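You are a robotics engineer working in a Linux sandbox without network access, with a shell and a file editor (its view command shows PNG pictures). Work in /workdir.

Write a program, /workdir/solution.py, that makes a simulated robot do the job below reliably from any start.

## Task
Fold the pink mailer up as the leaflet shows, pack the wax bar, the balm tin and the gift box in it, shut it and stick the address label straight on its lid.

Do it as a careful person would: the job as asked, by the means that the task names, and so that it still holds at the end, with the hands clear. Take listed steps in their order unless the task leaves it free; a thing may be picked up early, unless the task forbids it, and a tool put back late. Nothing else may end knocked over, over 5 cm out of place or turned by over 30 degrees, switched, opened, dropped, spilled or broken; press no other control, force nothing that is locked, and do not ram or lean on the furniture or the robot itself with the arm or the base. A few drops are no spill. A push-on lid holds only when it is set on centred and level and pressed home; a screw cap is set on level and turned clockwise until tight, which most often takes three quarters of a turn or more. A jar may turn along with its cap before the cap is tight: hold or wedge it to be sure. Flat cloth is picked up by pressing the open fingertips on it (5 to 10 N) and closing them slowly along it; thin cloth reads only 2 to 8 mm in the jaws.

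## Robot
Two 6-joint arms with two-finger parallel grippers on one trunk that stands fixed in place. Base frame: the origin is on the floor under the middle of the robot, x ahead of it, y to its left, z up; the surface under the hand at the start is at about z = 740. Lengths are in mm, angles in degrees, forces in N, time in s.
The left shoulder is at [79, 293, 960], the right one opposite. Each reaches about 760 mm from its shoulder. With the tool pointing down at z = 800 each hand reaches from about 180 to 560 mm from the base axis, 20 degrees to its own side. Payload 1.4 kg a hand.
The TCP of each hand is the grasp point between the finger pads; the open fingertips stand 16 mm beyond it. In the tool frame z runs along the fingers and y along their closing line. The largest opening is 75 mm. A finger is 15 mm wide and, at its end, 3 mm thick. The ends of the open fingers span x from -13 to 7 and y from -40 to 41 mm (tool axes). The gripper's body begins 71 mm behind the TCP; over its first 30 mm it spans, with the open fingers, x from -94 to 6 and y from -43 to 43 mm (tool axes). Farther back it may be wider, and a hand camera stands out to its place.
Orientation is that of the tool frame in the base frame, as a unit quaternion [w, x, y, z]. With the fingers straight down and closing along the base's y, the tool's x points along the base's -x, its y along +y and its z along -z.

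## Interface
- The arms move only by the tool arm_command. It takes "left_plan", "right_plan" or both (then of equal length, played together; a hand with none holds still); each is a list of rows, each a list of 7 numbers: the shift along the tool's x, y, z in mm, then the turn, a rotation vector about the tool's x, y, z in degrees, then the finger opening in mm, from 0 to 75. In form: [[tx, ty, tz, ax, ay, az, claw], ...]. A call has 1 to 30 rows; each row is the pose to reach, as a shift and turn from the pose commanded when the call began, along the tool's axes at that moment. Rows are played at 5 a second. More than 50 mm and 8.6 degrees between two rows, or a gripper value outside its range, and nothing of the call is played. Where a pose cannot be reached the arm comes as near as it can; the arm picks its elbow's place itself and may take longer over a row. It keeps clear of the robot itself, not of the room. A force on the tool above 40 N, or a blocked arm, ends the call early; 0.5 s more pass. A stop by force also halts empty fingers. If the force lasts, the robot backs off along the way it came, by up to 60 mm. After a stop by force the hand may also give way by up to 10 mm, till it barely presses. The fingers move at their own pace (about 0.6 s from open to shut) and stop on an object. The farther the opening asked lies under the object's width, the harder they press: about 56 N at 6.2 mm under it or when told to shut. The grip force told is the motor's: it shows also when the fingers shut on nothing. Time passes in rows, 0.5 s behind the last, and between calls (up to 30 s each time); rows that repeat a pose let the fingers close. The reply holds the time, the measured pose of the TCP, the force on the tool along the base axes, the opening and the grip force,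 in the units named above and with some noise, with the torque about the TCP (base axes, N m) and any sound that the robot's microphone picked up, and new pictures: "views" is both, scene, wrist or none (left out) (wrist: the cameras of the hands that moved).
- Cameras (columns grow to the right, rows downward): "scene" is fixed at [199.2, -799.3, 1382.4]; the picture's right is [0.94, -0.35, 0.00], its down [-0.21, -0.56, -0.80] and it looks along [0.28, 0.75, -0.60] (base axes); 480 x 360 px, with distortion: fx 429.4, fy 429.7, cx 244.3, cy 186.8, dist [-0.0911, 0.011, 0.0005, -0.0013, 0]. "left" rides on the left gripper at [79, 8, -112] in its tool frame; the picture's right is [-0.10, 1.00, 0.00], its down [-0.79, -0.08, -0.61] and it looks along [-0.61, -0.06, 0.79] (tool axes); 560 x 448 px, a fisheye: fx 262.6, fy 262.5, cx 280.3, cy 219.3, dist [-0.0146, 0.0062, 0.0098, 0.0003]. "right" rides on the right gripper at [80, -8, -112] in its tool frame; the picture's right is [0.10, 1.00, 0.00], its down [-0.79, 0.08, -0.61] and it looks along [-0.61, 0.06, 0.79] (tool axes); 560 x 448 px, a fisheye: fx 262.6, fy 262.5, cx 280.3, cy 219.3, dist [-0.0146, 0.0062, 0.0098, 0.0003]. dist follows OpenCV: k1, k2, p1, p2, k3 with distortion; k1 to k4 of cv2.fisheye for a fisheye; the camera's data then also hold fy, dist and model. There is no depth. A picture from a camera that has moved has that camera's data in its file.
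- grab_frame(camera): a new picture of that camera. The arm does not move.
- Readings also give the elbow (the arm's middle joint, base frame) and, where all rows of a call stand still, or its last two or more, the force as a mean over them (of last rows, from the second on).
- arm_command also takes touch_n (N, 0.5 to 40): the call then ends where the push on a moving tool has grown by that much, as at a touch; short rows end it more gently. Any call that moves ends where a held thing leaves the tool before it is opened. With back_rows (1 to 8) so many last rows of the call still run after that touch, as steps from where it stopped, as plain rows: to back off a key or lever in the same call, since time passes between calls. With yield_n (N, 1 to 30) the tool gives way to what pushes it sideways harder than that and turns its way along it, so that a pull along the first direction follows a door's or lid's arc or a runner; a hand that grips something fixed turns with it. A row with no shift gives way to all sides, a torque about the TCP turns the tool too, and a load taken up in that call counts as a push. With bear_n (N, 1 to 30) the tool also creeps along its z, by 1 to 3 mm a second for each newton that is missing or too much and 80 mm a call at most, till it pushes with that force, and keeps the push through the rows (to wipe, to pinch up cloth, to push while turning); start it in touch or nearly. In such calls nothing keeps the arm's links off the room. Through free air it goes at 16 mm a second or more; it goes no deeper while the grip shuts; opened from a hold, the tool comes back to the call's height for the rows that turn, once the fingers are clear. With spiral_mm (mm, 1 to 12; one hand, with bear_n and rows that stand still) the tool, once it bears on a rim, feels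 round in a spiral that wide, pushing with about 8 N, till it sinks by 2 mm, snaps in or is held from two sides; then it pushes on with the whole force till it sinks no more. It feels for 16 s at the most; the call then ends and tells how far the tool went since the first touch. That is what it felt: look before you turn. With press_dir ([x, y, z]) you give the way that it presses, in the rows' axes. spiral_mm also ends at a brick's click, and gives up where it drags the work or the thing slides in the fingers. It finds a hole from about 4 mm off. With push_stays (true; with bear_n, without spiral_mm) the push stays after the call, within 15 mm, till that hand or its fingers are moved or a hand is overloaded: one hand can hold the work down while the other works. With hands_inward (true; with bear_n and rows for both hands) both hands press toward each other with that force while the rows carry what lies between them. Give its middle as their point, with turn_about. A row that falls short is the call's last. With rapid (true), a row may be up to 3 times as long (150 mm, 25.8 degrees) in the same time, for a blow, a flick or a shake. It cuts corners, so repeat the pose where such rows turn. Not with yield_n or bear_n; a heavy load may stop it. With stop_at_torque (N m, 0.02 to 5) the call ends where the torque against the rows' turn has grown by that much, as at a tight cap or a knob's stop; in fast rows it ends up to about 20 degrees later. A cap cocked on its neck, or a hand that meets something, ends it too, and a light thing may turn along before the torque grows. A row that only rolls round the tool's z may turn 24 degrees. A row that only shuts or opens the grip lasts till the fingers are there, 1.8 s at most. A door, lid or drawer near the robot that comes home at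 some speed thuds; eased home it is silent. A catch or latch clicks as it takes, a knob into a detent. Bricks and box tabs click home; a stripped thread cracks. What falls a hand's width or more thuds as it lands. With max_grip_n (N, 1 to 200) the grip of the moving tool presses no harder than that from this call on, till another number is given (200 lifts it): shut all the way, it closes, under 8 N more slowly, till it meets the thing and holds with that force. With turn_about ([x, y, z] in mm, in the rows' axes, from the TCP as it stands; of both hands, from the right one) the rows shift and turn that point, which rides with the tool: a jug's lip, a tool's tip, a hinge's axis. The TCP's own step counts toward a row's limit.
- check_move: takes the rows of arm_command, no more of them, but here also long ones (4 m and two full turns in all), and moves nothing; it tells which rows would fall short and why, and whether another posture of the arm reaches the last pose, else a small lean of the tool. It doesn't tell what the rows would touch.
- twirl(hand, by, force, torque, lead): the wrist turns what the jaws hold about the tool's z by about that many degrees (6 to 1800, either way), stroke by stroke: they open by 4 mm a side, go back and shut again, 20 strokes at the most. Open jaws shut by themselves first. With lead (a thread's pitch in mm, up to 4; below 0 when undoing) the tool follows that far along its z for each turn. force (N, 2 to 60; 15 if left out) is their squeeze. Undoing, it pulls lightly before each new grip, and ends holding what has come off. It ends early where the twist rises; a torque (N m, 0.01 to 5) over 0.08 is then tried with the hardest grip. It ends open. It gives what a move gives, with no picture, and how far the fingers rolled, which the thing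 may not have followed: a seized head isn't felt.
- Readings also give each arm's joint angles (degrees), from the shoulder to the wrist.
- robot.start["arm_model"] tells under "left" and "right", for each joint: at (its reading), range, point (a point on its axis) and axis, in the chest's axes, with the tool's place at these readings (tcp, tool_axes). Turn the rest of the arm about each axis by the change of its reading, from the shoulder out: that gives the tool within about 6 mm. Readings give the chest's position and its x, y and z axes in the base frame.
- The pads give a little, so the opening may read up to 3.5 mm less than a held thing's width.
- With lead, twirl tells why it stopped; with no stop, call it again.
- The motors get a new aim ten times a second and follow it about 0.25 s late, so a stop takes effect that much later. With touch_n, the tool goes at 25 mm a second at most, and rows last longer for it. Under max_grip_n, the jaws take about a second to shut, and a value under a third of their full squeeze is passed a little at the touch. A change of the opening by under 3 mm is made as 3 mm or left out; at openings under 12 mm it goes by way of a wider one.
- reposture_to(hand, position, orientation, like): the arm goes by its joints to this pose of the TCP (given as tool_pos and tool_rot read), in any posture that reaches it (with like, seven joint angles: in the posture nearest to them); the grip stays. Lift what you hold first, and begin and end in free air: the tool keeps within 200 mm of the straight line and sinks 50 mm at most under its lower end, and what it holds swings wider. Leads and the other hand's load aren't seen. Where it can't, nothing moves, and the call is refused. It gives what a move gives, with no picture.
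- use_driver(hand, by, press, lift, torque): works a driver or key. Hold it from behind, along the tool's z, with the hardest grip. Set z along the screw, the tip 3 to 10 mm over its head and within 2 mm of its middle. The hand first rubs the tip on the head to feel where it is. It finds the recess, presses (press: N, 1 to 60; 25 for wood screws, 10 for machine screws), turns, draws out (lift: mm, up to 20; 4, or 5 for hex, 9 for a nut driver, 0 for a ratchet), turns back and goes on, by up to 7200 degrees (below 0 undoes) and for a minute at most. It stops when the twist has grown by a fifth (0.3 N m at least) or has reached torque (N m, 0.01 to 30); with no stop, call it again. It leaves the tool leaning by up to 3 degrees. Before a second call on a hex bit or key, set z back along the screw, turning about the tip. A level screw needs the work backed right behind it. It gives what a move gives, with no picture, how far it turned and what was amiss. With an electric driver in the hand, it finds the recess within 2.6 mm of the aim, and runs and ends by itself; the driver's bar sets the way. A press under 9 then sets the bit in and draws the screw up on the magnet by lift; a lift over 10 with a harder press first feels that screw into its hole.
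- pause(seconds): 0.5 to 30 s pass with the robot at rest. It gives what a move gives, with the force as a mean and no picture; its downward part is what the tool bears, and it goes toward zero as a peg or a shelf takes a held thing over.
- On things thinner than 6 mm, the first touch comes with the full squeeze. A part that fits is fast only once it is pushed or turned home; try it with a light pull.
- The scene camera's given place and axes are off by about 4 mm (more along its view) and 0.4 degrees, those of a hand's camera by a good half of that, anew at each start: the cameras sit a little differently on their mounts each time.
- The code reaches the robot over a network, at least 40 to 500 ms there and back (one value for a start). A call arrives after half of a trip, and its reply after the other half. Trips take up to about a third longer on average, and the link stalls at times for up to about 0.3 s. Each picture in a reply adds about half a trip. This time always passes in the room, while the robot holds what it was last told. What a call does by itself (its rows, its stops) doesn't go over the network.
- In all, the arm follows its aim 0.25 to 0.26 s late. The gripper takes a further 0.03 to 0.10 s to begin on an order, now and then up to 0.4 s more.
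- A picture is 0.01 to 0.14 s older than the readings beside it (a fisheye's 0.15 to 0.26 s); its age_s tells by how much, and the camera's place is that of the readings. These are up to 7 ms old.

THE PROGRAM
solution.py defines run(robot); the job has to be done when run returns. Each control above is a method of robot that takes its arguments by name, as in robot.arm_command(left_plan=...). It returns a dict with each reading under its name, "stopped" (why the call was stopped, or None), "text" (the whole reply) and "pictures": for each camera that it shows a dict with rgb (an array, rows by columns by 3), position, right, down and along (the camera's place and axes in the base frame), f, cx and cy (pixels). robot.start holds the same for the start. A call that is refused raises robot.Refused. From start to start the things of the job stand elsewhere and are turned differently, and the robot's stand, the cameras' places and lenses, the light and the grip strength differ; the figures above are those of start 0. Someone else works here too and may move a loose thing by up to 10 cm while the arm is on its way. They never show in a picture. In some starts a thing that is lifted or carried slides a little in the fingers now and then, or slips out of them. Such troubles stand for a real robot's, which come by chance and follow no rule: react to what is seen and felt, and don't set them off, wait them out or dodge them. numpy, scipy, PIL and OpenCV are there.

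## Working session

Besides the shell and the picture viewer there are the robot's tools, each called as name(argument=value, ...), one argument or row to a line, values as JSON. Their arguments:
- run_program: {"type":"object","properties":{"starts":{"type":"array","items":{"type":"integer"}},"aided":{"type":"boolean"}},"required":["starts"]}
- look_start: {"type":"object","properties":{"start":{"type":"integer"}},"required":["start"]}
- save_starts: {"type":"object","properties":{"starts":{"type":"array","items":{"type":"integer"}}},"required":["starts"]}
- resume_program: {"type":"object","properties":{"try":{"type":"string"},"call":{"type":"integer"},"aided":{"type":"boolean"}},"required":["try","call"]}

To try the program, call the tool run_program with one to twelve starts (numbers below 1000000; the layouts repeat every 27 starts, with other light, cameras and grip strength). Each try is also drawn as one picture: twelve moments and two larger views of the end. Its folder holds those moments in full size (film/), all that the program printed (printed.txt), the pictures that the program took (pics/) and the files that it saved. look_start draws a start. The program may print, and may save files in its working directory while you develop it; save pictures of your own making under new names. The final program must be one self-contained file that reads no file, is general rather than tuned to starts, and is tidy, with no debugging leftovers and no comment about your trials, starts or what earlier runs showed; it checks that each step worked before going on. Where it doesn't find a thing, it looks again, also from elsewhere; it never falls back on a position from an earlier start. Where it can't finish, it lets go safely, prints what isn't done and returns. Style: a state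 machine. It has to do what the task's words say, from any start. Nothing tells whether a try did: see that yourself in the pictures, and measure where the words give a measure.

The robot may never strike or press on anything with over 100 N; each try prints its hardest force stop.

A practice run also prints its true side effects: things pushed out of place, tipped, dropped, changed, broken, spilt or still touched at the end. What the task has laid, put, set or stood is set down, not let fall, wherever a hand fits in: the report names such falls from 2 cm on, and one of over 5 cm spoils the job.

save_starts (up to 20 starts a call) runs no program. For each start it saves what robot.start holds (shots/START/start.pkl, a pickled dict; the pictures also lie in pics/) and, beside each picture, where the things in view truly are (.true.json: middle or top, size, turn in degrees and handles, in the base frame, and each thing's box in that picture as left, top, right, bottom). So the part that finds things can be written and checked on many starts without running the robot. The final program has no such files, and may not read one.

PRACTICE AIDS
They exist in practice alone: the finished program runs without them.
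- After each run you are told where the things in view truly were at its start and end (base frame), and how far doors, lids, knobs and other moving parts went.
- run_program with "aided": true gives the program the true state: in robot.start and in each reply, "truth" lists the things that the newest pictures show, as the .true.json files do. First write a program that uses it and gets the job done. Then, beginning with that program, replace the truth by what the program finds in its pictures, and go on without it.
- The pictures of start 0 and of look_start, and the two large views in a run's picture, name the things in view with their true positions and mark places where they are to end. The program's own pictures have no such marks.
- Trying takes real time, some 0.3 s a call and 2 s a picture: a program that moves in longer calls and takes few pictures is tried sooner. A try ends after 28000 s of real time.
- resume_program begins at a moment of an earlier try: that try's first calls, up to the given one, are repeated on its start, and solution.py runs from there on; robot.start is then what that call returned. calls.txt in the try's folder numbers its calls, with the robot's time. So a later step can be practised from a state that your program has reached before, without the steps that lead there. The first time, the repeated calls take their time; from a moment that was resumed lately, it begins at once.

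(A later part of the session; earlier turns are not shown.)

```bash
cd /workdir && cat src/90_states.py
```

```text
# ---------------------------------------------------------------- the states

ROOM_TO_ROLL = block((-70, 70), (-245, 245), (50, 110))
ROOM_TO_SHUT = block((-70, 100), (-200, 200), (50, 110))
ROOM_TO_PICK = block((-60, 60), (-52, 52), (70, 250))


class Machine(Labeller):
    """Each state does one step of the job, checks it, and gives the next state.

    A state that raises Trouble is entered again after the hands have made room and looked anew.
    """

    TRIES = 5

    def work(self):
        state, failures = self.finding_the_mailer, Counter()
        while state:
            if state not in (self.making_room, self.giving_up):
                self.step = state
            stage = self.step, len(self.packed)
            self.attempt = failures[stage]
            try:
                state = state()
                self.reached(state)
            except Exception as trouble:        # also a refused call, or a fit that fails
                log(*traceback.format_exc().splitlines()[-6:] * (not isinstance(trouble, Trouble)))
                if isinstance(trouble, Slipped):
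                    self.left.held, self.right.held = {}, {}
                print(f"Trouble while {self.step.__name__.replace('_', ' ')}: {trouble}.")
                failures[stage] += 1
                state = self.making_room if failures[stage] < self.TRIES else self.giving_up

    def back_off(self, arm):
        """Ease off, open the fingers and draw a hand out of the mailer."""
        if arm.holding == "floor":
            self.unpin(arm, rise=20)
        arm.holding = None
        if apply(arm.tool, TIP)[2] < TABLE_Z + 165 or arm.width < 70:
            self.let_go(arm, np.clip(arm.width + 12, 36, 75))
            self.move(arm, self.reachable(arm, shift(z=40) @ arm.goal))

    def making_room(self):
        idle = [arm for arm in self.arms if not (arm.holding and arm.width > 0.8) and not arm.held]
        for arm in idle:
            self.back_off(arm)
        if self.step != self.finding_the_mailer:
            self.inspect(*idle, unsure=self.touched)
        return self.step

    def giving_up(self):
        print(f"Not done: {self.step.__name__.replace('_', ' ')}, and the steps after it.")
        for arm in self.arms:
            with suppress(Exception):
                for _, held in arm.held.values():
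                    self.move(arm, shift(z=TRAY_Z - (arm.tool @ held)[2, 3]) @ arm.goal, stride=6)
            with suppress(Exception):
                self.back_off(arm)
                self.move(arm, self.reachable(arm, shift(y=arm.side * 50, z=80) @ arm.goal))
        return None

    def expect(self, name, least, most=180):
        if not least <= self.angles.get(name, 0) <= most:
            raise Trouble(f"the {name} stands at {self.angles.get(name, 0):.0f} degrees")

    def lacks(self, name, least):
        return self.angles.get(name, 0) < least

    def best_place(self, works=(), room=None, wares=(), yaws=(0,), nearest=0):
        """The handiest place at which the mailer, a room round it and the hands at their stops keep clear of things.

        It leaves room to pack the wares. Also tells whether the present place will do as well.
        """
        boards = mailer_solids(self.box, self.angles)
        taken = {**self.things, **{ware: (ROOM_TO_PICK, pose(self.wares[ware][:3, 3])) for ware in wares}}
        works = [*works, *[(self.left, Stop(self.over_place(ware, inverse(ware.hold), rise, 8), 56))
                           for ware in wares for rise in (0, 90)]]

        def leeway(change, least):
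            if change is not changes[0]:
                moved = {name: (solid, change @ at) for name, (solid, at) in boards.items()}
                least = 2 * gap(moved, taken, least / 2 + 1)[0] - 2
                if least < -4 and gap(moved, self.things, 0)[0] < -1:
                    return -60
                if room:
                    least = 2 * gap({"room": (room, change @ self.box)}, self.things, least / 2 + 1)[0] - 2
            for arm, stop in works:
                if least > -20:
                    hand = arm_solids(arm, change @ stop.tool, stop.opening)
                    least = gap(hand, self.things, gap(hand, PLATFORM, least + 5)[0] - 5)[0]
            return least

        places = np.array([self.box] + [on_table(x, y, yaw) for x in range(350, 471, 10) if x >= nearest
                                        for y in range(-170, 120, 8) for yaw in yaws])
        changes = list(places @ inverse(self.box))
        ease = np.min([[18] * len(places)] + [arm.margin(changes @ stop.tool) + 4 for arm, stop in works], 0) * 1.0
        x, y = places[:, :2, 3].T
        costs = 2 * np.abs(x - 420) + np.abs(y + 10) + 6 * np.abs([heading(place) for place in places])
        best = None
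        for i in np.argsort((costs - 30 * ease)[1:]) + 1:
            if best is None or costs[i] - 30 * ease[i] < costs[best] - 30 * ease[best]:
                ease[i] = leeway(changes[i], ease[i])
                best = min(i, best or i, key=lambda k: costs[k] - 30 * ease[k])
        present = leeway(changes[0], ease[0])
        log('   place', np.r_[places[best, :2, 3], heading(places[best]), present, ease[best]].round())
        return places[best], present > min(ease[best], 14) - 4 and x[0] >= nearest - 5

    def place_for(self, arm, flap, **limits):
        rows = [flap.landing, flap.lifting[1], *flap.rows[:4]]
        return self.best_place([(arm, self.under(flap, *row)) for row in rows], **limits)

    def centre_mailer(self, room, wares=()):
        """Carry the mailer, which the hands hold, to its best place."""
        target, _ = self.best_place(room=room, wares=wares)
        if np.abs(difference(self.box, target) * (1, 1, 0, 0, 0, 4)).max() > 12:
            self.carry(target)

    def shift_mailer(self):
        """Move the open mailer by a side wall, if it is in the way or out of place."""
        self.inspect(*self.arms)
        target, _ = self.best_place(room=ROOM_TO_SHUT, wares=[ware for ware in set(WARES) - self.packed if not self.in_mailer(ware)])
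        if np.abs(difference(self.box, target) * (1, 0.7, 0, 0, 0, 3.5)).max() > 14:
            self.take_wall(self.right)
            self.carry(target)
            self.let_go(self.right)
            self.inspect(*self.arms)

    def make_way(self, arm, flap):
        """Bring the blank to where a hand can raise a flap, and pin it with the other hand."""
        other = self.other(arm)
        if arm.holding:
            self.let_go(arm)
            self.inspect(*self.arms)
        target, will_do = self.place_for(arm, flap, yaws=(0, arm.side * 8, arm.side * 16))
        if not will_do:
            if other.holding:
                self.let_go(other)
            self.slide(self.right, target)
            self.inspect(*self.arms)
        self.keep_pinned(other)

    def keep_pinned(self, arm, places=(35, 20)):
        if not arm.holding:
            self.pin(arm, places)
            self.inspect(self.other(arm))

    def ensure(self, arm, name, least, fold):
        """Make a fold unless it is there, and check it."""
        if self.lacks(name, least):
            fold(arm)
            self.inspect(arm, unsure=[name])
        self.expect(name, least)

    def confirm(self, arm, name, least):
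        """Check a fold from a second place, as a flap that stands edge on to the camera does not show."""
        self.reach(arm, self.reachable(arm, shift(50) @ self.lookout(arm)), 75)
        self.track([name])
        self.expect(name, least)

    def finding_the_mailer(self):
        self.find_mailer()
        self.calibrate()
        self.table_edge = self.box[0, 3] - 142
        stand, clarity = find_stand([self.sight(arm) for arm in self.arms], self.box)
        log('stand', stand[:2, 3], heading(stand), clarity)
        if clarity > 0.25:
            self.things["leaflet"] = STAND, stand
        return self.finding_the_other_things

    def finding_the_other_things(self):
        self.find_wares(WARES)
        x, y = self.wares[GIFT][:2, 3] - self.wares[TIN][:2, 3]
        self.things["tray"] = TRAY, on_table(*self.wares[WAX][:2, 3], atan2(y, x))
        self.find_label()
        return self.placing_the_blank

    def placing_the_blank(self):
        """The finger needs some table in front of the blank, so this comes no nearer than it was laid."""
        self.inspect(*self.arms)
        for _ in range(4):
            target, will_do = self.place_for(self.right, front_wall(self.right), nearest=min(self.table_edge + 140, 470))
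            if will_do and abs(heading(self.box)) < 12:
                return self.raising_the_front_wall
            self.drag(target)
            self.inspect(*self.arms)
        raise Trouble("the blank does not come along")

    def raising_the_front_wall(self):
        if self.attempt and self.left.holding and self.lacks("front", 5):
            self.let_go(self.left)
            return self.placing_the_blank
        self.keep_pinned(self.left, ((22, 35, 10)[self.attempt % 3], 35))
        self.ensure(self.right, "front", 73, self.raise_front)
        self.let_go(self.left)
        self.inspect(self.left)
        return self.folding_the_right_ears

    def fold_ears(self, arm):
        self.make_way(arm, back_ear(arm))
        self.ensure(arm, arm.name + " front ear", 58, self.fold_front_ear)
        self.confirm(arm, arm.name + " front ear", 58)
        self.ensure(arm, arm.name + " back ear", 58, self.fold_flat_ear)

    def folding_the_right_ears(self):
        self.fold_ears(self.right)
        return self.folding_the_left_ears

    def folding_the_left_ears(self):
        self.fold_ears(self.left)
        return self.raising_the_left_side

    def fold_side(self, arm):
        if self.lacks(arm.name + " outer", 22):
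            self.make_way(arm, side_wall(arm))
        self.ensure(arm, arm.name + " outer", 22, self.raise_side)

    def raising_the_left_side(self):
        self.fold_side(self.left)
        return self.raising_the_right_side

    def raising_the_right_side(self):
        self.fold_side(self.right)
        self.let_go(self.left)
        self.inspect(self.left)
        return self.raising_the_back_wall

    def raising_the_back_wall(self):
        """The hands take turns at the back ears; each turns the wall as far as its wrist goes."""
        arm = self.left if self.right.holding else self.right
        other = self.other(arm)
        if not arm.holding:
            self.take_ear(arm, "back")
        if other.holding:
            self.centre_mailer(ROOM_TO_ROLL)
            self.let_go(other)
            self.inspect(other)
        angle = self.heave(arm, "back", 88, 7)
        self.inspect(other, unsure=["back"])
        self.expect("back", angle - 15)
        if angle < 20:
            raise Trouble("the back wall does not come up")
        return self.standing_the_walls_upright if arm is self.left and angle > 86 else self.raising_the_back_wall

    def standing_the_walls_upright(self):
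        """The side walls fit only while the front and back walls lean out a little."""
        if not self.left.holding:
            return self.raising_the_back_wall
        if not 84 < self.angles["front"] < 89:
            self.take_ear(self.right, "front")
            self.heave(self.right, "front", *((89, 3) if self.lacks("front", 86) else (87, 0)))
            self.let_go(self.right)
            self.inspect(self.right, unsure=["front"])
            self.expect("front", 81, 93)
        self.hold_ears(self.right)
        self.let_go(self.left)
        self.inspect(self.left, unsure=["front", "back", "left outer"])
        return self.leaning_the_lid_back

    def leaning_the_lid_back(self):
        if not self.right.holding:
            return self.raising_the_back_wall
        if not self.lacks("lid", -12):
            self.lean_lid(self.left)
            self.inspect(self.left, unsure=["lid"])
        self.expect("lid", -45, -12)
        return self.rolling_the_left_wall

    def finish_wall(self, arm):
        """Roll a side wall in and press it till both its tabs click."""
        if arm.name + " inner" not in self.locked:
            if self.clicks < 2:
                self.roll_side(arm)
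                self.square_wall(arm)
                self.press_tabs(arm)
            if not self.clicks and not DRY:
                raise Trouble("the tabs do not click home")
            self.lock(*finished_wall(arm))
            self.clicks = 0
        if not arm.holding:
            self.keep_wall(arm)

    def rolling_the_left_wall(self):
        if not self.right.holding and "left inner" not in self.locked:
            return self.raising_the_back_wall
        self.finish_wall(self.left)
        if self.right.holding:
            self.let_go(self.right)
        self.inspect(self.right, unsure=["right outer"])
        return self.rolling_the_right_wall

    def rolling_the_right_wall(self):
        if not self.left.holding:
            self.keep_wall(self.left)
            self.inspect(self.right)
        self.finish_wall(self.right)
        self.lock("front", "back")
        self.centre_mailer(ROOM_TO_SHUT, WARES)
        for arm, rise in ((self.right, 100), (self.left, 70)):
            if arm.holding:
                self.let_go(arm, rise=rise)
        return self.packing

    def packing(self):
        if self.attempt and not self.left.held:
            self.shift_mailer()
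            self.count_contents(self.left)
        ware = next((ware for ware in WARES if ware not in self.packed), None)
        if ware is None:
            return self.folding_the_wings
        if not self.left.held:
            self.find_wares([ware], self.wares[ware][:2, 3])
            self.pick(self.left, ware)
        self.inspect(self.right)
        self.put(self.left, ware)
        self.count_contents(self.left)
        if ware not in self.packed:
            raise Trouble(f"the {ware.name} does not lie in its place")
        return self.packing

    def folding_the_wings(self):
        for arm in self.arms:
            if arm.holding:
                self.let_go(arm)
        self.shift_mailer()
        if any(self.lacks(wing, 50) for wing in WINGS):
            self.turn_wings()
            self.inspect(*self.arms, unsure=["lid", *WINGS])
        for wing in WINGS:
            self.expect(wing, 50)
        return self.squaring_the_wings

    def squaring_the_wings(self):
        """Creased far enough, the wings spring back to stand square, and then fit between the side walls."""
        if self.attempt:
            self.shift_mailer()
        for least, peak in ((84, 150), (83, 150), (82, 153 + self.attempt)):
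            self.squeeze_wings({arm: peak if self.lacks(arm.name + " wing", least) else 144 for arm in self.arms})
            self.inspect(*self.arms, unsure=["lid", *WINGS])
            self.gauge_wings(self.left)
            if not any(self.lacks(wing, least) for wing in WINGS):
                return self.creasing_the_tuck_flap
        raise Trouble("the wings do not stay square")

    def steady_mailer(self):
        if not self.left.holding:
            self.take_wall(self.left)
            self.inspect(self.right)

    def creasing_the_tuck_flap(self):
        self.steady_mailer()
        if self.lacks("tuck", 50):
            self.crease_tuck(self.right)
            self.inspect(self.right, unsure=["lid", "tuck"])
        self.expect("tuck", 50)
        return self.tucking_the_flap_in

    def tucking_the_flap_in(self):
        if self.left.holding:
            self.let_go(self.left)
        self.inspect(*self.arms, unsure=["lid", "tuck"])
        self.lock(*WINGS)
        if self.lacks("lid", 66):
            self.pinch_ridge(self.right)
            self.lower_ridge(self.right)
            self.push_home(self.right)
            self.inspect(*self.arms, unsure=["lid", "tuck"])
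        self.expect("lid", 66)
        return self.pressing_the_lid_shut

    def pressing_the_lid_shut(self):
        if self.lacks("lid", 66):
            return self.tucking_the_flap_in
        self.ensure(self.right, "lid", 86, self.press_lid)
        return self.taking_the_label

    def taking_the_label(self):
        self.find_label()
        turned = heading(self.box) > 12
        try:
            self.take_label(self.right, -5 if turned else 6)
        except NoRoom:
            if turned:
                raise
            return self.turning_the_mailer
        return self.sticking_the_label_on

    def turning_the_mailer(self):
        """The wrist cannot turn the label far to the right, so the mailer is turned to meet it."""
        self.turn_mailer(20 - heading(self.box))
        self.inspect(*self.arms)
        if heading(self.box) <= 12:
            raise Trouble("the mailer does not turn")
        return self.pressing_the_lid_shut

    def sticking_the_label_on(self):
        if not self.right.held:
            return self.taking_the_label if self.label_on_lid() is None else self.smoothing_the_label
        self.lay_label(self.right)
        return self.smoothing_the_label

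    def smoothing_the_label(self):
        if self.attempt and self.label_on_lid() is None:
            return self.taking_the_label
        self.smooth_label(self.left)
        self.inspect(self.right, self.left)
        offset = self.label_on_lid()
        if offset is None:
            raise Trouble("the label is not on the lid")
        if abs(offset[5]) > 8:
            print(f"Not done: the label sticks {abs(offset[5]):.0f} degrees askew.")
        return self.checking_the_lid

    def checking_the_lid(self):
        self.inspect(*self.arms, unsure=["lid"])
        self.ensure(self.right, "lid", 85, self.press_lid)
        return None
```

View /workdir/runs/163_start6025/film.png

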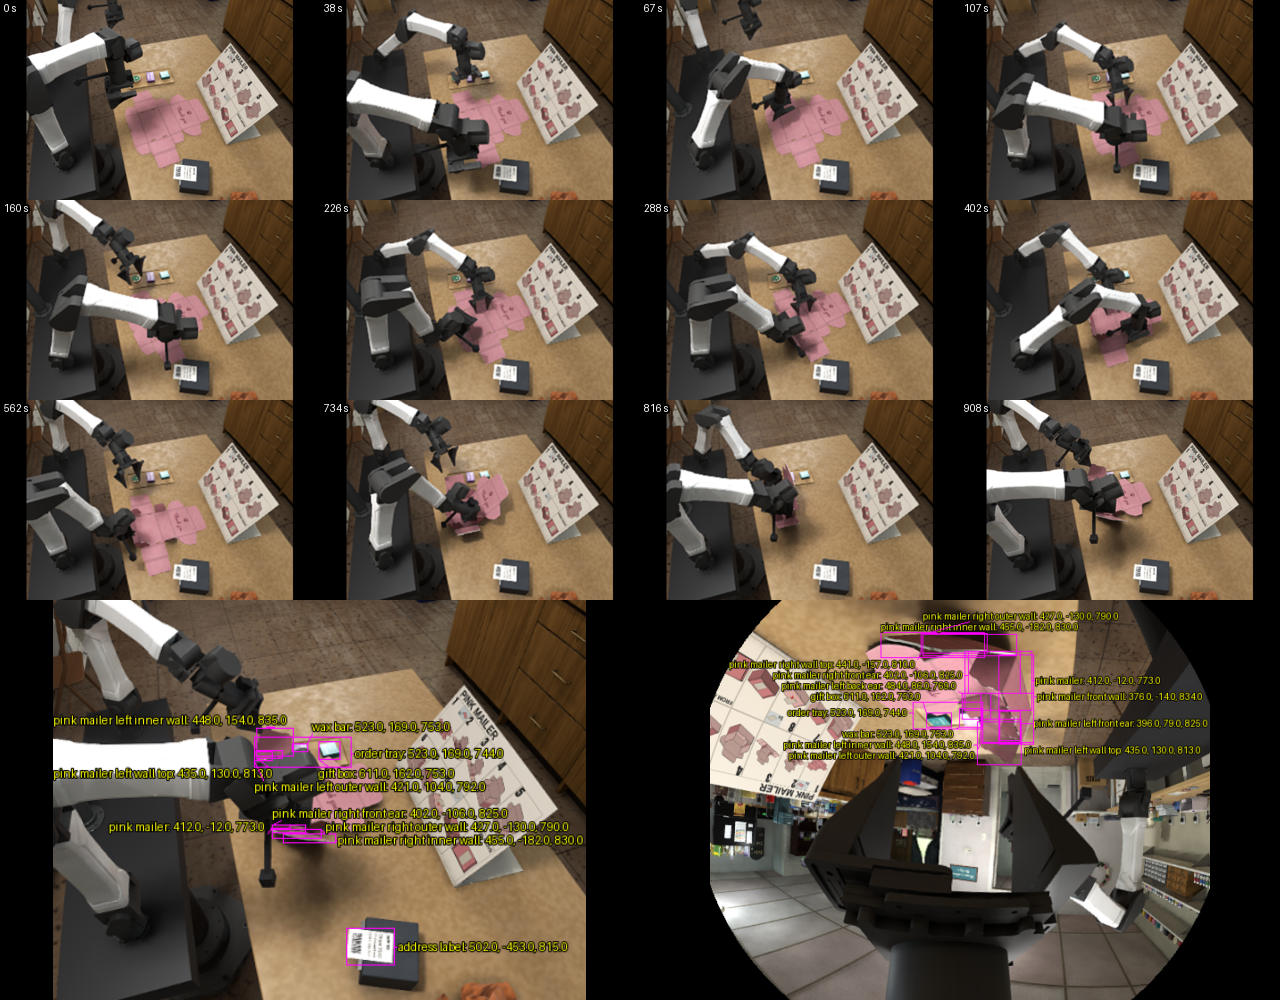

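```bash
cd /workdir && cat src/60_fold.py
```

```text
# ---------------------------------------------------------------- folding

TOE = np.array([-6.0, 0.0, 15.2])       # the fingertip's corner on its slanted side
HEEL = np.array([6.0, 0.0, 15.2])       # and that on its straight side
PALM = np.array([6.0, 0.0, -71.0])      # the edge of the hand's body between the fingers
CREASE_TORQUE = 1.2                     # N mm for each mm of a crease that is being folded
PIN_FORCE = 23
FRONT_PEAK = 146                        # creased so far, the front wall stays upright
EAR_PEAK = 135
ROLLING = np.transpose([                # a side wall's roll; the finger's radius and lean, the opening, the effort
    (10, 48, 45, 0, 1), (25, 48, 45, 60, 1), (45, 48, 40, 72, 1), (70, 47, 33, 74, 1),
    (95, 46, 22, 66, 1), (120, 46, 10, 53, 1), (142, 47, 2, 42, 0.6)])


def springs_back_to(angle):
    return 0.56 * max(angle - 12.5, 0)


class Flap:
    """A flat flap, and how a finger raises it: one corner of its tip lifts the edge, the other slips in under it.

    A row holds the flap's angle, the finger's distance from the crease, the hand's twist, pitch and lean,
    the share of the force that acts along the flap, and the opening.
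    """

    def __init__(self, name, across, yaw, length, force, *rows):
        self.name, self.across, self.yaw, self.length, self.force = name, across, yaw, length, force
        self.finger = np.sign(np.cross(Z, PANELS[name][2]) @ turn(Z, yaw)[:3, 1])
        self.table = 0.0        # the height at which the finger has felt the table
        lift = atan2(7.5, length)
        self.landing = (0, length + 8, -8, 0, 6, 0, 60)
        self.lifting = [(0.7 * lift, length, -8, 25, 6, 1, 60), (lift, length, -8, 35, 35, 1, 60),
                        (lift, length, 8, 35, 35, 0.9, 60)]
        self.rows = rows


def front_wall(arm):
    return Flap("front", arm.side * 45, -arm.side * 90, WALL, 9.0,
                (20, 65, 8, 38, 38, 0.9, 60), (35, 62, 4, 40, 38, 0.6, 60), (50, 58, 0, 42, 35, 0.3, 60),
                (70, 54, 0, 45, 25, 0, 30))


def back_ear(arm):
    return Flap(arm.name + " back ear", 82, 0, EAR, 5.5,
                (22, 51.5, 8, 35, 38, 0.65, 60), (38, 49, 4, 35, 38, 0.45, 60), (55, 44, 0, 35, 32, 0.15, 60),
                (75, 38, 0, 25, 20, 0, 30), *[(angle, 36, 0, 20, 10, 0, 20) for angle in (95, 115, EAR_PEAK)])


def side_wall(arm):
    return Flap(arm.name + " outer", 0, 0, SIDE_FLAP, 4.2,
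                (11, 133, 8, 35, 42, 0.8, 60), (19, 127, 4, 30, 55, 0.4, 60), (28, 115, 0, 25, 65, 0, 50),
                (40, 100, 0, 25, 65, 0, 50), (55, 96, 0, 25, 58, 0, 50),
                *[(angle, 96, 0, 25, 50, 0, 60) for angle in (70, 85, 96)])


def finished_wall(arm):
    return {f"{arm.name} {part}": 90 for part in ("outer", "top", "inner", "front ear", "back ear")}


class Folder(Finder):

    def along(self, *direction):
        return self.box[:3, :3] @ direction

    def on_panel(self, name, angle, radius, across, **others):
        """A point on a panel's outer face at some fold, the way out from the crease, and the way it folds."""
        _, point, axis, _ = PANELS[name]
        at = panel_poses(self.box, {**self.angles, **others, name: angle})[name]
        out = np.cross(Z, axis)
        return apply(at, point + across * np.abs(axis) + radius * out - CARD / 2 * Z), at[:3, :3] @ out, at[:3, 2]

    def pushing(self, name, angle, radius, across, attitude, opening=None, edgewise=0.0, effort=1.0, **others):
        """The stop at which a hand holds a panel at an angle, against its crease."""
        point, out, onward = self.on_panel(name, angle, radius, across, **others)
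        _, _, axis, outline = PANELS[name]
        force = effort * CREASE_TORQUE * np.ptp(outline @ axis) * min(angle / 12.5, 1) / radius
        return Stop(pose(point, self.box[:3, :3]) @ attitude, opening, force * onward - edgewise * out,
                    {**others, name: angle})

    def pin(self, arm, places):
        """Hold the mailer down with the open fingertips."""
        def way(y, yaw, pitch):
            return [Stop(self.hand((51, arm.side * y, CARD + 7 * sin(pitch)), -arm.side * yaw, pitch), 60)]

        stop, = way(*self.roomiest(arm, way, places, (90, 65, 45), (45, 35, 25, 15, 8)))
        self.reach(arm, self.reachable(arm, shift(z=80) @ stop.tool), stop.opening)
        self.move(arm, stop)
        self.press(arm, -PIN_FORCE * Z)
        arm.holding = "floor"

    def unpin(self, *arms, rise=90.0):
        for arm in arms:
            arm.holding = None
        self.together({arm: [Stop(arm.tool), shift(z=8) @ arm.tool] for arm in arms}, stride=3)
        self.together({arm: [self.reachable(arm, shift(z=rise) @ arm.goal)] for arm in arms})

    def drag(self, target):
        """Slide the flat blank with the fingertips of both hands."""
        def hold(arm, box, yaw, y, lean):
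            return box @ hand_pose((0, arm.side * y, CARD + 2), -arm.side * yaw, 12, arm.side * lean)

        ways, holds = {}, {}
        for arm in self.arms:
            choice = self.roomiest(arm, lambda *choice: [Stop(hold(arm, box, *choice), 0) for box in (self.box, target)],
                                   (15, 45, 70), (140, 120, 105), (0, 15))
            first, last, holds[arm] = [hold(arm, box, *choice) for box in (self.box, target, pose())]
            self.reach(arm, shift(z=40) @ first, 0)
            way = apply(last, TIP) - apply(first, TIP)
            push = 3.7 * way / max(np.linalg.norm(way), 4) - 7 * Z
            ways[arm] = [first, *[Stop(first, push=-7 * Z)] * 2, Stop(first, push=push), Stop(last, push=push)]
        self.together(ways, stride=8, twist=2)
        self.steer({arm: way[-1:] * 4 for arm, way in ways.items()}, leeway=40)
        left, right = [apply(arm.tool, TIP) for arm in self.arms]
        self.box = on_table(*left[:2], atan2(*(left - right)[1::-1]) - 90) @ shift(y=-apply(holds[self.left], TIP)[1])
        self.note('dragged')
        self.unpin(*self.arms)

    def slide(self, arm, target):
        """Move the blank by its raised front wall."""
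        wall = self.angles["front"]

        def way(pitch):
            upright = hand_pose((-HALF_DEPTH, arm.side * 30, 45), -arm.side * 90, pitch)
            return [Stop(self.box @ turn(Y, wall - 90, PANELS["front"][1]) @ upright, 36, angles={"front": wall})]

        grasp, = way(*self.roomiest(arm, way, (30, 20, 40)))
        self.reach(arm, grasp.tool @ shift(z=-45), 36)
        self.move(arm, grasp)
        self.grip(arm, 0, max_grip_n=45)
        self.holds(arm, "front", 1, 5)
        self.carry(target)
        self.let_go(arm)

    def under(self, flap, angle, radius, twist, pitch, lean, share, opening, effort=1.0, down=0.0):
        """The stop of a hand for a row of a flap."""
        attitude = hand_pose((0, 0, flap.table), flap.yaw + flap.finger * twist, pitch, -flap.finger * lean,
                             TOE + flap.finger * opening / 2 * Y)
        stop = self.pushing(flap.name, angle, radius, flap.across, attitude, opening,
                            share * flap.force * (1 + 0.12 * min(self.attempt, 2)), effort)
        stop.push -= down * Z
        return stop

    def scoop(self, arm, flap):
        """Fold a flap up from the table; where it stands ajar, the finger joins its way there."""
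        raised, pinning = self.angles.get(flap.name, 0), self.other(arm)
        if flap.length * sin(raised) < 8:
            self.lift_edge(arm, flap)
            rows = flap.rows
        else:
            rows = [(*row[:5], 0.7 * row[5], row[6], row[0] > raised)
                    for row in (flap.lifting[-1], *flap.rows) if row[0] > 0.7 * raised - 5]
            beside = self.under(flap, rows[0][0], flap.length + 12, *rows[0][2:5], 0, rows[0][6], 0)
            self.reach(arm, self.reachable(arm, shift(z=20) @ beside.tool), beside.opening)
            self.move(arm, beside)
        self.together({arm: [self.under(flap, *row) for row in rows],
                       pinning: [Stop(pinning.goal, push=pinning.push * (row[5], row[5], 1)) for row in rows]},
                      stride=5 + flap.length / 50)
        self.note('over')

    def lift_edge(self, arm, flap):
        """Feel for the table beside a flat flap, push against its edge, and lift it by friction."""
        def toe():
            """How far the fingertip's corner is beyond the flap's edge, and how high."""
            edge, out, _ = self.on_panel(flap.name, 0, flap.length, flap.across)
            return np.array([out, Z]) @ (apply(arm.tool, TOE + flap.finger * arm.width / 2 * Y) - edge)

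        beside, outward = self.under(flap, *flap.landing), self.on_panel(flap.name, 0, 0, 0)[1]
        beside.tool = pose(arm.doubt * outward) @ beside.tool
        self.reach(arm, self.reachable(arm, shift(z=40) @ beside.tool), beside.opening)
        self.move(arm, beside, stride=15)
        self.press(arm, -5 * Z)
        if toe()[1] < -8 and not DRY:
            self.table_edge += 15
            raise Trouble("the finger finds no table beside the blank")
        flap.table = np.clip(toe()[1], -5, 6)
        self.press(self.other(arm), max(flap.force - 5.5, 0) * outward - PIN_FORCE * Z)
        self.move(arm, *[self.under(flap, 0, flap.length - 1, -8, 0, 6, share, 60, down=down) for share, down in (
            (0.3, 5), (0.6, 5), (0.8, 4.5), (1, 4), (1, 3), (1, 2), (1, 2))], stride=3)
        self.note(('toe', round(float(flap.table), 1), *toe().round(1).tolist()))
        if not -20 < toe()[0] < 7.5 + arm.doubt:
            arm.doubt = min(arm.doubt + 4, 8)
            raise Trouble(f"the finger does not bear on the {flap.name}")
        self.move(arm, *[self.under(flap, *row) for row in flap.lifting], stride=4, twist=2)
        self.note('under')
        if -toe()[0] > (25 if flap.length > WALL else 45):
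            raise Trouble(f"the {flap.name} has slipped off the finger")

    def raise_front(self, arm):
        flap = front_wall(arm)
        self.scoop(arm, flap)
        effort = 1.0
        for angle, tolerance in ((90, 6), (110, 6), (127, 8), (FRONT_PEAK, 2)):
            stop, onward = self.under(flap, angle, 50, 0, 45, 10, 0, 20, effort), self.on_panel("front", angle, 0, 0)[2]
            self.move(arm, stop, stride=6)
            self.note(('front', angle, round(effort, 1)))
            self.insist([arm], onward, 9, tolerance)
            effort *= arm.push @ onward / (stop.push @ onward)
        self.note('peak')
        self.call("pause", seconds=4)
        self.move(arm, *[self.under(flap, angle, 50, 0, 45, 10, 0, 20, 0) for angle in (120, 95, 72)], stride=10)
        self.angles.update({"front": springs_back_to(FRONT_PEAK), "left front ear": -13, "right front ear": -13})
        self.move(arm, shift(z=45) @ arm.goal)

    def fold_front_ear(self, arm):
        """Straddle an ear that stands free in the air, and sweep it in with the inner face of a finger."""
        name, tilt = arm.name + " front ear", -self.angles["front"]

        def stop(pitch, wedge, angle, radius, opening=24, effort=1.0):
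            attitude = turn(Y, -tilt) @ hand_pose((0, 0, 0), 0, pitch - tilt, -arm.side * wedge, HEEL + arm.side * opening / 2 * Y)
            result = self.pushing(name, angle, radius, -85, attitude, opening, 0, effort)
            result.angles = {name: max(angle, 0)}
            return result

        def way(pitch, wedge):
            wedge = max(wedge, pitch + 10)      # else the other finger catches on the wall
            first = min(self.angles.get(name, 0) - 10, -10)
            return [stop(pitch, wedge, first, EAR + 6, 40, 0), stop(pitch, wedge, first, EAR - 6, 40, 0),
                    stop(pitch, wedge, 10, EAR - 9), stop(pitch, wedge, 35, EAR - 13),
                    *[stop(pitch, np.interp(angle, (35, 95), (wedge, 5)), angle, EAR - 15) for angle in steps(35, EAR_PEAK, 20)]]

        pitch, wedge = self.roomiest(arm, way, (20, 10, 30, 0, 40), (50, 40))
        stops = way(pitch, wedge)
        self.reach(arm, pose(self.along(0, arm.side * 15, 10)) @ stops[0].tool, stops[0].opening)
        self.move(arm, *stops, stride=8)
        self.note('swept')
        self.insist([arm], self.on_panel(name, EAR_PEAK, 0, 0)[2], 5)
        self.call("pause", seconds=5)
        rest = springs_back_to(EAR_PEAK)
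        self.move(arm, *[stop(pitch, 10, angle, EAR - 15, 40, 0) for angle in steps(EAR_PEAK, rest - 12, 20)], stride=12)
        self.angles[name] = rest
        self.move(arm, Stop(arm.goal @ shift(z=-50), angles={name: rest}))

    def fold_flat_ear(self, arm):
        flap = back_ear(arm)
        self.scoop(arm, flap)
        self.insist([arm], self.on_panel(flap.name, EAR_PEAK, 0, 0)[2], 5)
        self.move(arm, *[self.under(flap, angle, 36, 0, 20, 10, 0, 30, 0) for angle in (115, 90, 62)], stride=10)
        self.angles[flap.name] = springs_back_to(EAR_PEAK)
        self.move(arm, arm.goal @ shift(z=-45))

    def on_ear(self, arm, wall, angle, opening=None, down=0.0):
        """The stop of a hand that holds a wall's ear by the faces, at an angle of that wall."""
        _, point, axis, _ = PANELS[wall]
        return Stop(self.box @ turn(axis, angle - 90, point) @ arm.upright, opening, -down * Z,
                    {wall: angle, f"{arm.name} {wall} ear": 90})

    def take_ear(self, arm, wall):
        """Straddle an ear, however it splays, bring it square and grip it."""
        def way(pitch):
            arm.upright = hand_pose((x, arm.side * EAR_AT, z), 0, pitch)
            grasp = self.on_ear(arm, wall, self.angles.get(wall, 0), 24)
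            upright = [self.on_ear(arm, wall, 89, 0)] * (wall == "front")
            return [*[Stop(pose(part * splay) @ grasp.tool @ shift(z=-back), 40, angles=grasp.angles)
                      for part, back in ((0.8, 40), (0.6, 0))], grasp, *upright]

        x, z, pitches = (28, 33, range(50, 121, 5)) if wall == "back" else (-25, 36, range(15, 41, 5))
        splay = self.along(0, arm.side * EAR * cos(self.angles[f"{arm.name} {wall} ear"]), 0)
        above, astride, grasp, *_ = way(*self.roomiest(arm, way, pitches))
        self.reach(arm, above.tool, above.opening)
        self.move(arm, astride, grasp)
        self.grip(arm, 0, max_grip_n=45)
        self.note('gripped')
        self.holds(arm, "ear", 1, 5)

    def heave(self, arm, wall, angle, down):
        """Turn a wall by the ear that a hand holds, as far as the hand has room."""
        first = self.on_ear(arm, wall, self.angles.get(wall, 0))
        arm.upright = arm.upright @ inverse(first.tool) @ arm.goal
        stops = [self.on_ear(arm, wall, part, None, down) for part in steps(first.angles[wall], angle, 3)]
        stops[1:] = itertools.takewhile(lambda stop: self.leeway(arm, [stop]) > 4, stops[1:])
        self.move(arm, *stops, twist=4)
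        self.angles.update(stops[-1].angles)
        self.note(('heaved', round(self.angles[wall])))
        return self.angles[wall]

    def carry(self, target):
        """Move the mailer by what the hands hold of it."""
        change, lift, self.box = target @ inverse(self.box), shift(z=5), target
        self.together({arm: [lift @ arm.tool, lift @ change @ arm.tool, Stop(change @ arm.tool, push=-2 * Z)]
                       if arm.holding else [arm.goal, self.lookout(arm), self.lookout(arm)]
                       for arm in self.arms}, stride=10, twist=2)
        self.note('carried')

    def hold_ears(self, arm):
        """Stand the fingertips on the floor, and shut them on the ends of both ears of a side."""
        ears = {f"{arm.name} {part}": angle for part, angle in (("front ear", 90), ("back ear", 90), ("outer", 30))}
        outside, astride, low = [self.hand((15, arm.side * y, z), 0, 33) for y, z in ((94, 25), (EAR_AT, 20), (EAR_AT, 6))]
        self.reach(arm, outside @ shift(z=-65), 36)
        self.move(arm, Stop(outside, angles=ears), Stop(astride, 12), stride=12)
        self.move(arm, Stop(astride, 7), low, Stop(low, push=-7 * Z), stride=4)
        self.grip(arm, 0, max_grip_n=45)
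        self.note('shut')
        self.holds(arm, "ears", 1, 6)
        self.press(arm, -12 * Z)
        self.note('firm')

    def holds(self, arm, part, least, most):
        """Check by the opening that the fingers have shut on as much card as they should."""
        arm.holding = part if least <= arm.width <= most or DRY else None
        if not arm.holding:
            raise Trouble(f"the {arm.name} hand has shut on {arm.width:.0f} mm")

    def let_go(self, arm, opening=36, rise=45):
        if arm.holding == "floor":
            return self.unpin(arm)
        arm.holding = None
        self.move(arm, Stop(arm.tool))
        arm.contact = TIP
        self.grip(arm, opening)
        self.move(arm, self.reachable(arm, arm.goal @ shift(z=-rise)))

    def raise_side(self, arm):
        flap = side_wall(arm)
        self.scoop(arm, flap)
        self.move(arm, *[self.under(flap, angle, radius, 0, 25, 60, 0, 60, 0)
                         for angle, radius in ((80, 100), (60, 100), (38, 105), (35, 160))])
        self.angles[flap.name] = springs_back_to(93)

    def roll_side(self, arm):
        """Roll a side wall down over the ears with one finger while the other backs it."""
        side = arm.name

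        def stop(outer, roll, pitch=48, most=45):
            top = np.interp(roll, (0, 25, 100, 160), (0, 13, 65, 80))
            radius, lean, opening, effort = [np.interp(roll, ROLLING[0], values) for values in ROLLING[1:]]
            attitude = hand_pose((0, 0, 0), 0, np.interp(outer, (45, 90), (pitch, 48)),
                                 -arm.side * min(lean + 0.6 * (90 - outer), np.interp(outer, (45, 90), (most, 45))),
                                 (5, -arm.side * opening / 2, 15.2))
            return self.pushing(side + " inner", roll - top, radius, 28, attitude, opening, 0, effort * (roll > rolled),
                                **{side + " outer": outer, side + " top": top})

        def way(*attitude):
            first = stop(raised - 10, 0.8 * rolled, *attitude)
            beside = pose(self.along(0, arm.side * (45 - attitude[1]) / 2.5, 0)) @ first.tool
            return [Stop(beside @ shift(z=-45), first.opening), Stop(beside, angles=first.angles), first,
                    *[stop(outer, rolled + 10, *attitude) for outer in steps(raised, 90, 20)]]

        raised, rolled = self.angles[side + " outer"], min(self.rolled(arm), 110)
        above, *stops = way(*self.roomiest(arm, way, (48, 32, 16), (45, 32, 20)))
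        self.reach(arm, above.tool, above.opening)
        self.move(arm, *stops, stride=12)
        self.note('upright')
        self.move(arm, *[stop(90, roll) for roll in ROLLING[0] if roll > rolled + 12], stride=6)
        self.note('rolled')

    def rolled(self, arm):
        return max(sum(self.angles.get(f"{arm.name} {part}", 0) for part in ("top", "inner")), 0)

    def lock(self, *names):
        self.locked.update(names)
        self.angles.update(dict.fromkeys(names, 90))

    def astride(self, arm, opening):
        """The stop of a hand that has a rolled wall between its fingers and its palm on top."""
        return Stop(self.hand((34, arm.side * (95 - opening / 2), 20), 0, 50), opening, -3 * Z, finished_wall(arm))

    def square_wall(self, arm):
        arm.contact = PALM
        self.move(arm, self.astride(arm, 38), stride=4)
        with suppress(Stopped):
            self.press(arm, -24 * Z)
            self.note('squared')
            self.press(arm, -3 * Z)
        for _ in range(2):
            with suppress(Stopped):
                return self.move(arm, self.astride(arm, 12), stride=2)

    def pinch_wall(self, arm, load, opening):
        """Pinch the rolled wall flat and rock it down, so that its tabs find their slots."""
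        self.press(arm, -load * Z)
        self.grip(arm, opening, max_grip_n=45)
        if not 6 < arm.width < 30 and not DRY:
            raise Trouble(f"the {arm.name} wall is not between the fingers")
        for aside, down in ((0, 16), (2, 25), (-2, 23), (0, 26)):
            if self.clicks < 2:
                self.press(arm, self.along(0, aside, -down))
        self.note('pinched')
        self.clicks += 2 * DRY

    def press_tabs(self, arm):
        """Pinch the wall hard, or just so far that its tabs stand over their slots, till both click; then press it home."""
        for load, opening in ((4, 0), (4, 9.3), (4, 10.2), (4, 8.5), (10, 7), (6, 9.8)) * 2:
            try:
                if self.clicks < 2:
                    self.pinch_wall(arm, load, opening)
                self.grip(arm, max(arm.width + 3, 16))
                self.press(arm, -22 * Z)
            except Stopped:         # a jolt; the wall would unroll if it were let go now
                self.move(arm, self.astride(arm, 16), stride=3)
                continue
            self.note(load)
            if self.clicks >= 2:
                return

    def keep_wall(self, arm):
        """Take a wall that has clicked home by its faces."""
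        grasp = self.hand((30, arm.side * 89.8, 36), 0, 40)
        if np.linalg.norm(difference(arm.goal, grasp)) > 60:
            self.reach(arm, grasp @ shift(z=-70), 36)
        self.move(arm, Stop(arm.tool), grasp, stride=6)
        arm.contact = TIP
        self.grip(arm, 0, max_grip_n=45)
        self.press(arm, -8 * Z)
        self.holds(arm, "wall", 6, 12)
```

```bash
cd /workdir && cat src/50_job.py; cat dev/build.py dev/ends.py exp/full.py exp/from.py; cat dev/S.sh
```

```text
# ---------------------------------------------------------------- finding things

CALIBRATION_POSES = [       # place over the blank, yaw, pitch and lean, for the left hand
    (-40, 130, 130, -30, 0, 0), (-80, 20, 110, 15, 20, -20), (-30, -20, 70, -45, 5, 10),
    (60, 30, 120, -110, 25, 20), (130, 90, 80, -130, 0, 25), (40, 60, 60, -60, 35, -5),
    (-100, 60, 70, -20, -10, -10), (10, 150, 70, -85, 15, 0)]


class Finder(Careful):

    def __init__(self, robot):
        super().__init__(robot)
        self.locked = set()     # the folds that can no longer move
        self.wares = {}         # the wares' poses
        self.packed = set()
        self.label = None       # the label's pose on the feeder
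        self.table_edge = None  # the table reaches at least this near

    def hand(self, *where, **how):
        """A hand's pose, given in the mailer's frame."""
        return self.box @ hand_pose(*where, **how)

    def lookout(self, arm):
        """A hand's pose for overlooking the mailer; it is higher while the tuck flap stands out at the top."""
        high = self.angles.get("tuck", 0) > 30 and self.angles["lid"] < 60
        middle = on_table(*self.box[:2, 3], np.clip(heading(self.box), -20, 20))
        return self.reachable(arm, middle @ hand_pose((-25, arm.side * 150, 175 + 50 * high), -arm.side * 65, 45))

    def find_mailer(self):
        for x, y, yaw in ((310, 170, -35), (420, 260, -10), (330, 300, 25)):
            for arm in sorted(self.arms, key=lambda arm: arm.side * arm.reading[1, 3]):
                self.reposture(arm, self.reachable(arm, hand_pose((x, arm.side * y, 950), arm.side * yaw, 5)))
            scene = View(self.robot.grab_frame(camera="scene")["pictures"]["scene"])
            self.box, share = find_blank([scene, *map(self.look, self.arms)])
            log('blank', self.box[:3, 3], heading(self.box), share)
            if share > 0.5:
                return
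        raise Trouble("the flat mailer is not to be seen")

    def calibrate(self):
        """Learn where the hands truly are, from how their cameras see the blank."""
        views = {arm: [] for arm in self.arms}
        for arm, other in (self.arms, self.arms[::-1]):
            inward = max(arm.side * self.box[1, 3] - 50, 0)
            for i, (x, y, z, yaw, pitch, lean) in enumerate(CALIBRATION_POSES):
                tool = hand_pose(self.box[:3, 3] + (x, arm.side * (y - inward), z), arm.side * yaw, pitch, arm.side * lean)
                aside = hand_pose((330, other.side * 400, 930), other.side * 10, 10)
                self.swing({arm: self.reachable(arm, tool), other: aside}, {arm: 0 if i % 3 == 2 else 75})
                views[arm].append(self.look(arm))
            self.move(arm, shift(z=70) @ arm.goal)
        self.swing({arm: self.lookout(arm) for arm in self.arms})
        mounts, fits = {}, []
        for arm, seen in views.items():
            seen.append(self.look(arm))
            fits += [(view, *fit) for view in seen if (fit := camera_over_blank(view, self.box))]
            arm.mount = arm.mount @ nudge(np.mean([difference(arm.mount, view.told_mount) for view in seen], 0))
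            mounts[arm] = mount_from_fingers(arm, seen)
        self.box, misfit = calibrate_arms(self.arms, fits, mounts, self.box)
        places = [Tracker([self.sight(arm)], self.box, {}, PANELS).fit(()).box for arm in self.arms]
        log('calibrated', len(fits), misfit, self.box[:3, 3], heading(self.box), difference(*places))
        if len(fits) < 14 or misfit > 1.8 + 0.4 * self.attempt or np.abs(difference(*places)).max() > 8:
            for arm in self.arms:
                arm.errors = Arm.ERROR_MEAN
            raise Trouble("the pictures of the blank do not agree")

    def sight(self, viewer):
        """A new picture from a hand's camera, with all that may hide something in it."""
        solids = [at for arm in self.arms for name, at in arm_solids(arm, arm.tool, arm.width).items()
                  if name not in arm.held and (arm is not viewer or name not in ("camera", "wrist", "wrist motor"))]
        return Sight(self.look(viewer), solids)

    def track(self, unsure=()):
        """See where the mailer stands and how it is folded; the unsure folds may be at any angle."""
        sights = [self.sight(arm) for arm in self.arms if np.linalg.norm((arm.tool - self.box)[:2, 3]) < 260]
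        if not sights:
            raise Trouble("the mailer is out of sight")
        for sight in sights:
            sight.disregard([(CONTENTS, self.box)] * bool(self.packed)
                            + [(solid, arm.tool @ at) for arm in self.arms for solid, at in arm.held.values()])
        fit = Tracker(sights, self.box, self.angles, self.locked).fit(unsure)
        self.tracked(fit)
        if fit.share() < 0.75 - 0.08 * self.attempt:
            raise Trouble("the mailer does not look as it should")
        self.box, self.angles, self.touched = fit.box, fit.angles, set()

    def inspect(self, *arms, unsure=()):
        """Take free hands to where they overlook the mailer, and see how it stands."""
        for _ in range(2):
            before = self.box
            for arm in arms:
                if np.abs(difference(arm.goal, self.lookout(arm))).max() > 15:
                    self.reach(arm, self.lookout(arm), 75)
            self.track(unsure)
            if np.abs(difference(before, self.box)).max() < 25:
                return

    def survey(self, arm, *places):
        """Sights of the table round the places, one after the other."""
        for x, y in places:
            tool = hand_pose((np.clip(x - 40, 280, 480), np.clip(y, -480, 480), TABLE_Z + 190), 0, 10)
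            with suppress(NoRoom):
                self.reach(arm, self.reachable(arm, tool), 75)
                yield self.sight(arm)

    def beside_mailer(self, side):
        return [self.box[:2, 3] + (x, side * y) for x, y in ((70, 340), (-50, 300), (160, 380), (40, 470), (-60, 170), (120, 190))]

    def locate(self, sights, ware):
        """Note where a ware lies, if the sights show it."""
        matches = [(colour, *find_ware(sights, ware, colour)) for colour in ware.colours]
        at, share = ware.fit(sights, [(colour, at @ shift(z=-ware.size[2])) for colour, at, match in matches if match > 0.56],
                             (20, 20, 0.5, 0, 0, 0 if ware.round else 15))
        if share > 0.55:
            self.located(ware, at, 0, share)
            self.wares[ware], self.things[ware.name] = at, (ware.solid, at)
        return share > 0.55

    def find_wares(self, wares, *likely):
        for sight in self.survey(self.left, *likely, *self.beside_mailer(1)):
            wares = [ware for ware in wares if not self.locate([sight], ware)]
            if not wares:
                return
        raise Trouble(f"the {wares[0].name} is not to be seen")

    def locate_label(self, sight, near):
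        """Note where the label lies on the feeder, if the sight shows it near a pose."""
        at, share = fit_outline([sight], paper, LABEL_CORNERS, near, (20, 20, 0.5, 0, 0, 15))
        self.located(None, at, 0, share)
        if share > 0.4:
            self.label = on_table(*at[:2, 3], heading(at), FEEDER_Z)
            self.things.update(feeder=(FEEDER, self.label), label=(LABEL, self.label))
        return share > 0.4

    def find_label(self):
        likely = [] if self.label is None else [self.label[:2, 3] + (40, 0)]
        for sight in self.survey(self.right, *likely, *self.beside_mailer(-1)):
            near, match = find_feeder([sight])
            if match > 1.15 and self.locate_label(sight, near):
                return
        raise Trouble("the label is not to be seen on its feeder")
#!/usr/bin/env python3
# build.py experiment.py [run mark]
import sys,glob,base64,zlib,pickle,io
src=''.join(open(f).read() for f in sorted(glob.glob('/workdir/src/*.py')))
res=None
if len(sys.argv)>2:
    if sys.argv[3].isdigit():
        sys.path.insert(0,'/workdir/dev'); import lib
        p=[p for p in pickle.load(open(glob.glob(f'/workdir/runs/{sys.argv[2]}*/pics.pkl')[0],'rb')) if p['n']==int(sys.argv[3])][0]
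        b=lib.dumps((p['n'],lib.loads(p['state']),p['truth'],p['ang']))
    else: b=open(min(glob.glob(f'/workdir/runs/{sys.argv[2]}*/state_{sys.argv[3]}.pkl'),key=len),'rb').read()
    res=base64.b64encode(zlib.compress(b)).decode(); U=type('U',(pickle.Unpickler,),dict(persistent_load=lambda s,k:k)); print('resume at call',U(io.BytesIO(b)).load()[0])
open('/workdir/solution.py','w').write(src+''.join(open('/workdir/'+f).read() for f in ('dev/pk.py','dev/devlib.py','exp/base.py'))+f'RESUME={res!r}\n'+open(sys.argv[1]).read())
compile(open('/workdir/solution.py').read(),'solution.py','exec')
import glob,sys,cv2,numpy as np
ims=[]
for r in sorted(glob.glob(f'/workdir/runs/{sys.argv[1]}_*')):
    f=sorted(glob.glob(r+'/pics/*right*.png'))[-1]; im=cv2.imread(f)[40:330,110:450]
    im=(255*(im/255)**.7).astype(np.uint8); im=cv2.resize(im[::-1,::-1],(272,232),interpolation=cv2.INTER_AREA); cv2.putText(im,r[-4:],(3,16),0,.55,(0,255,255),2); ims.append(im)
cv2.imwrite('/workdir/v/a.png',np.vstack([np.hstack(ims[i:i+4]) for i in range(0,12,4)]))
def experiment(j):
    if getattr(j,'state',None):
        first=getattr(j,j.state); j.__class__=type('J',(Job,),dict(finding_the_mailer=lambda s:first))
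    j.work()
def experiment(j):
    first=getattr(j,FIRST); j.__class__=type('J',(Job,),dict(finding_the_mailer=lambda s:first))
    j.work()
FIRST='pressing_the_lid_shut'
#!/bin/bash
# S.sh run: troubles and last marks per start
for d in /workdir/runs/$1_*; do echo "$(basename $d): $(grep -n '^!!\|Error' $d/log.txt | sed 's/!! Trouble while //' | cut -c1-110 | tr '\n' '|') $(grep '== mark' $d/log.txt | tail -2 | head -1 | cut -c8-)"; done
```

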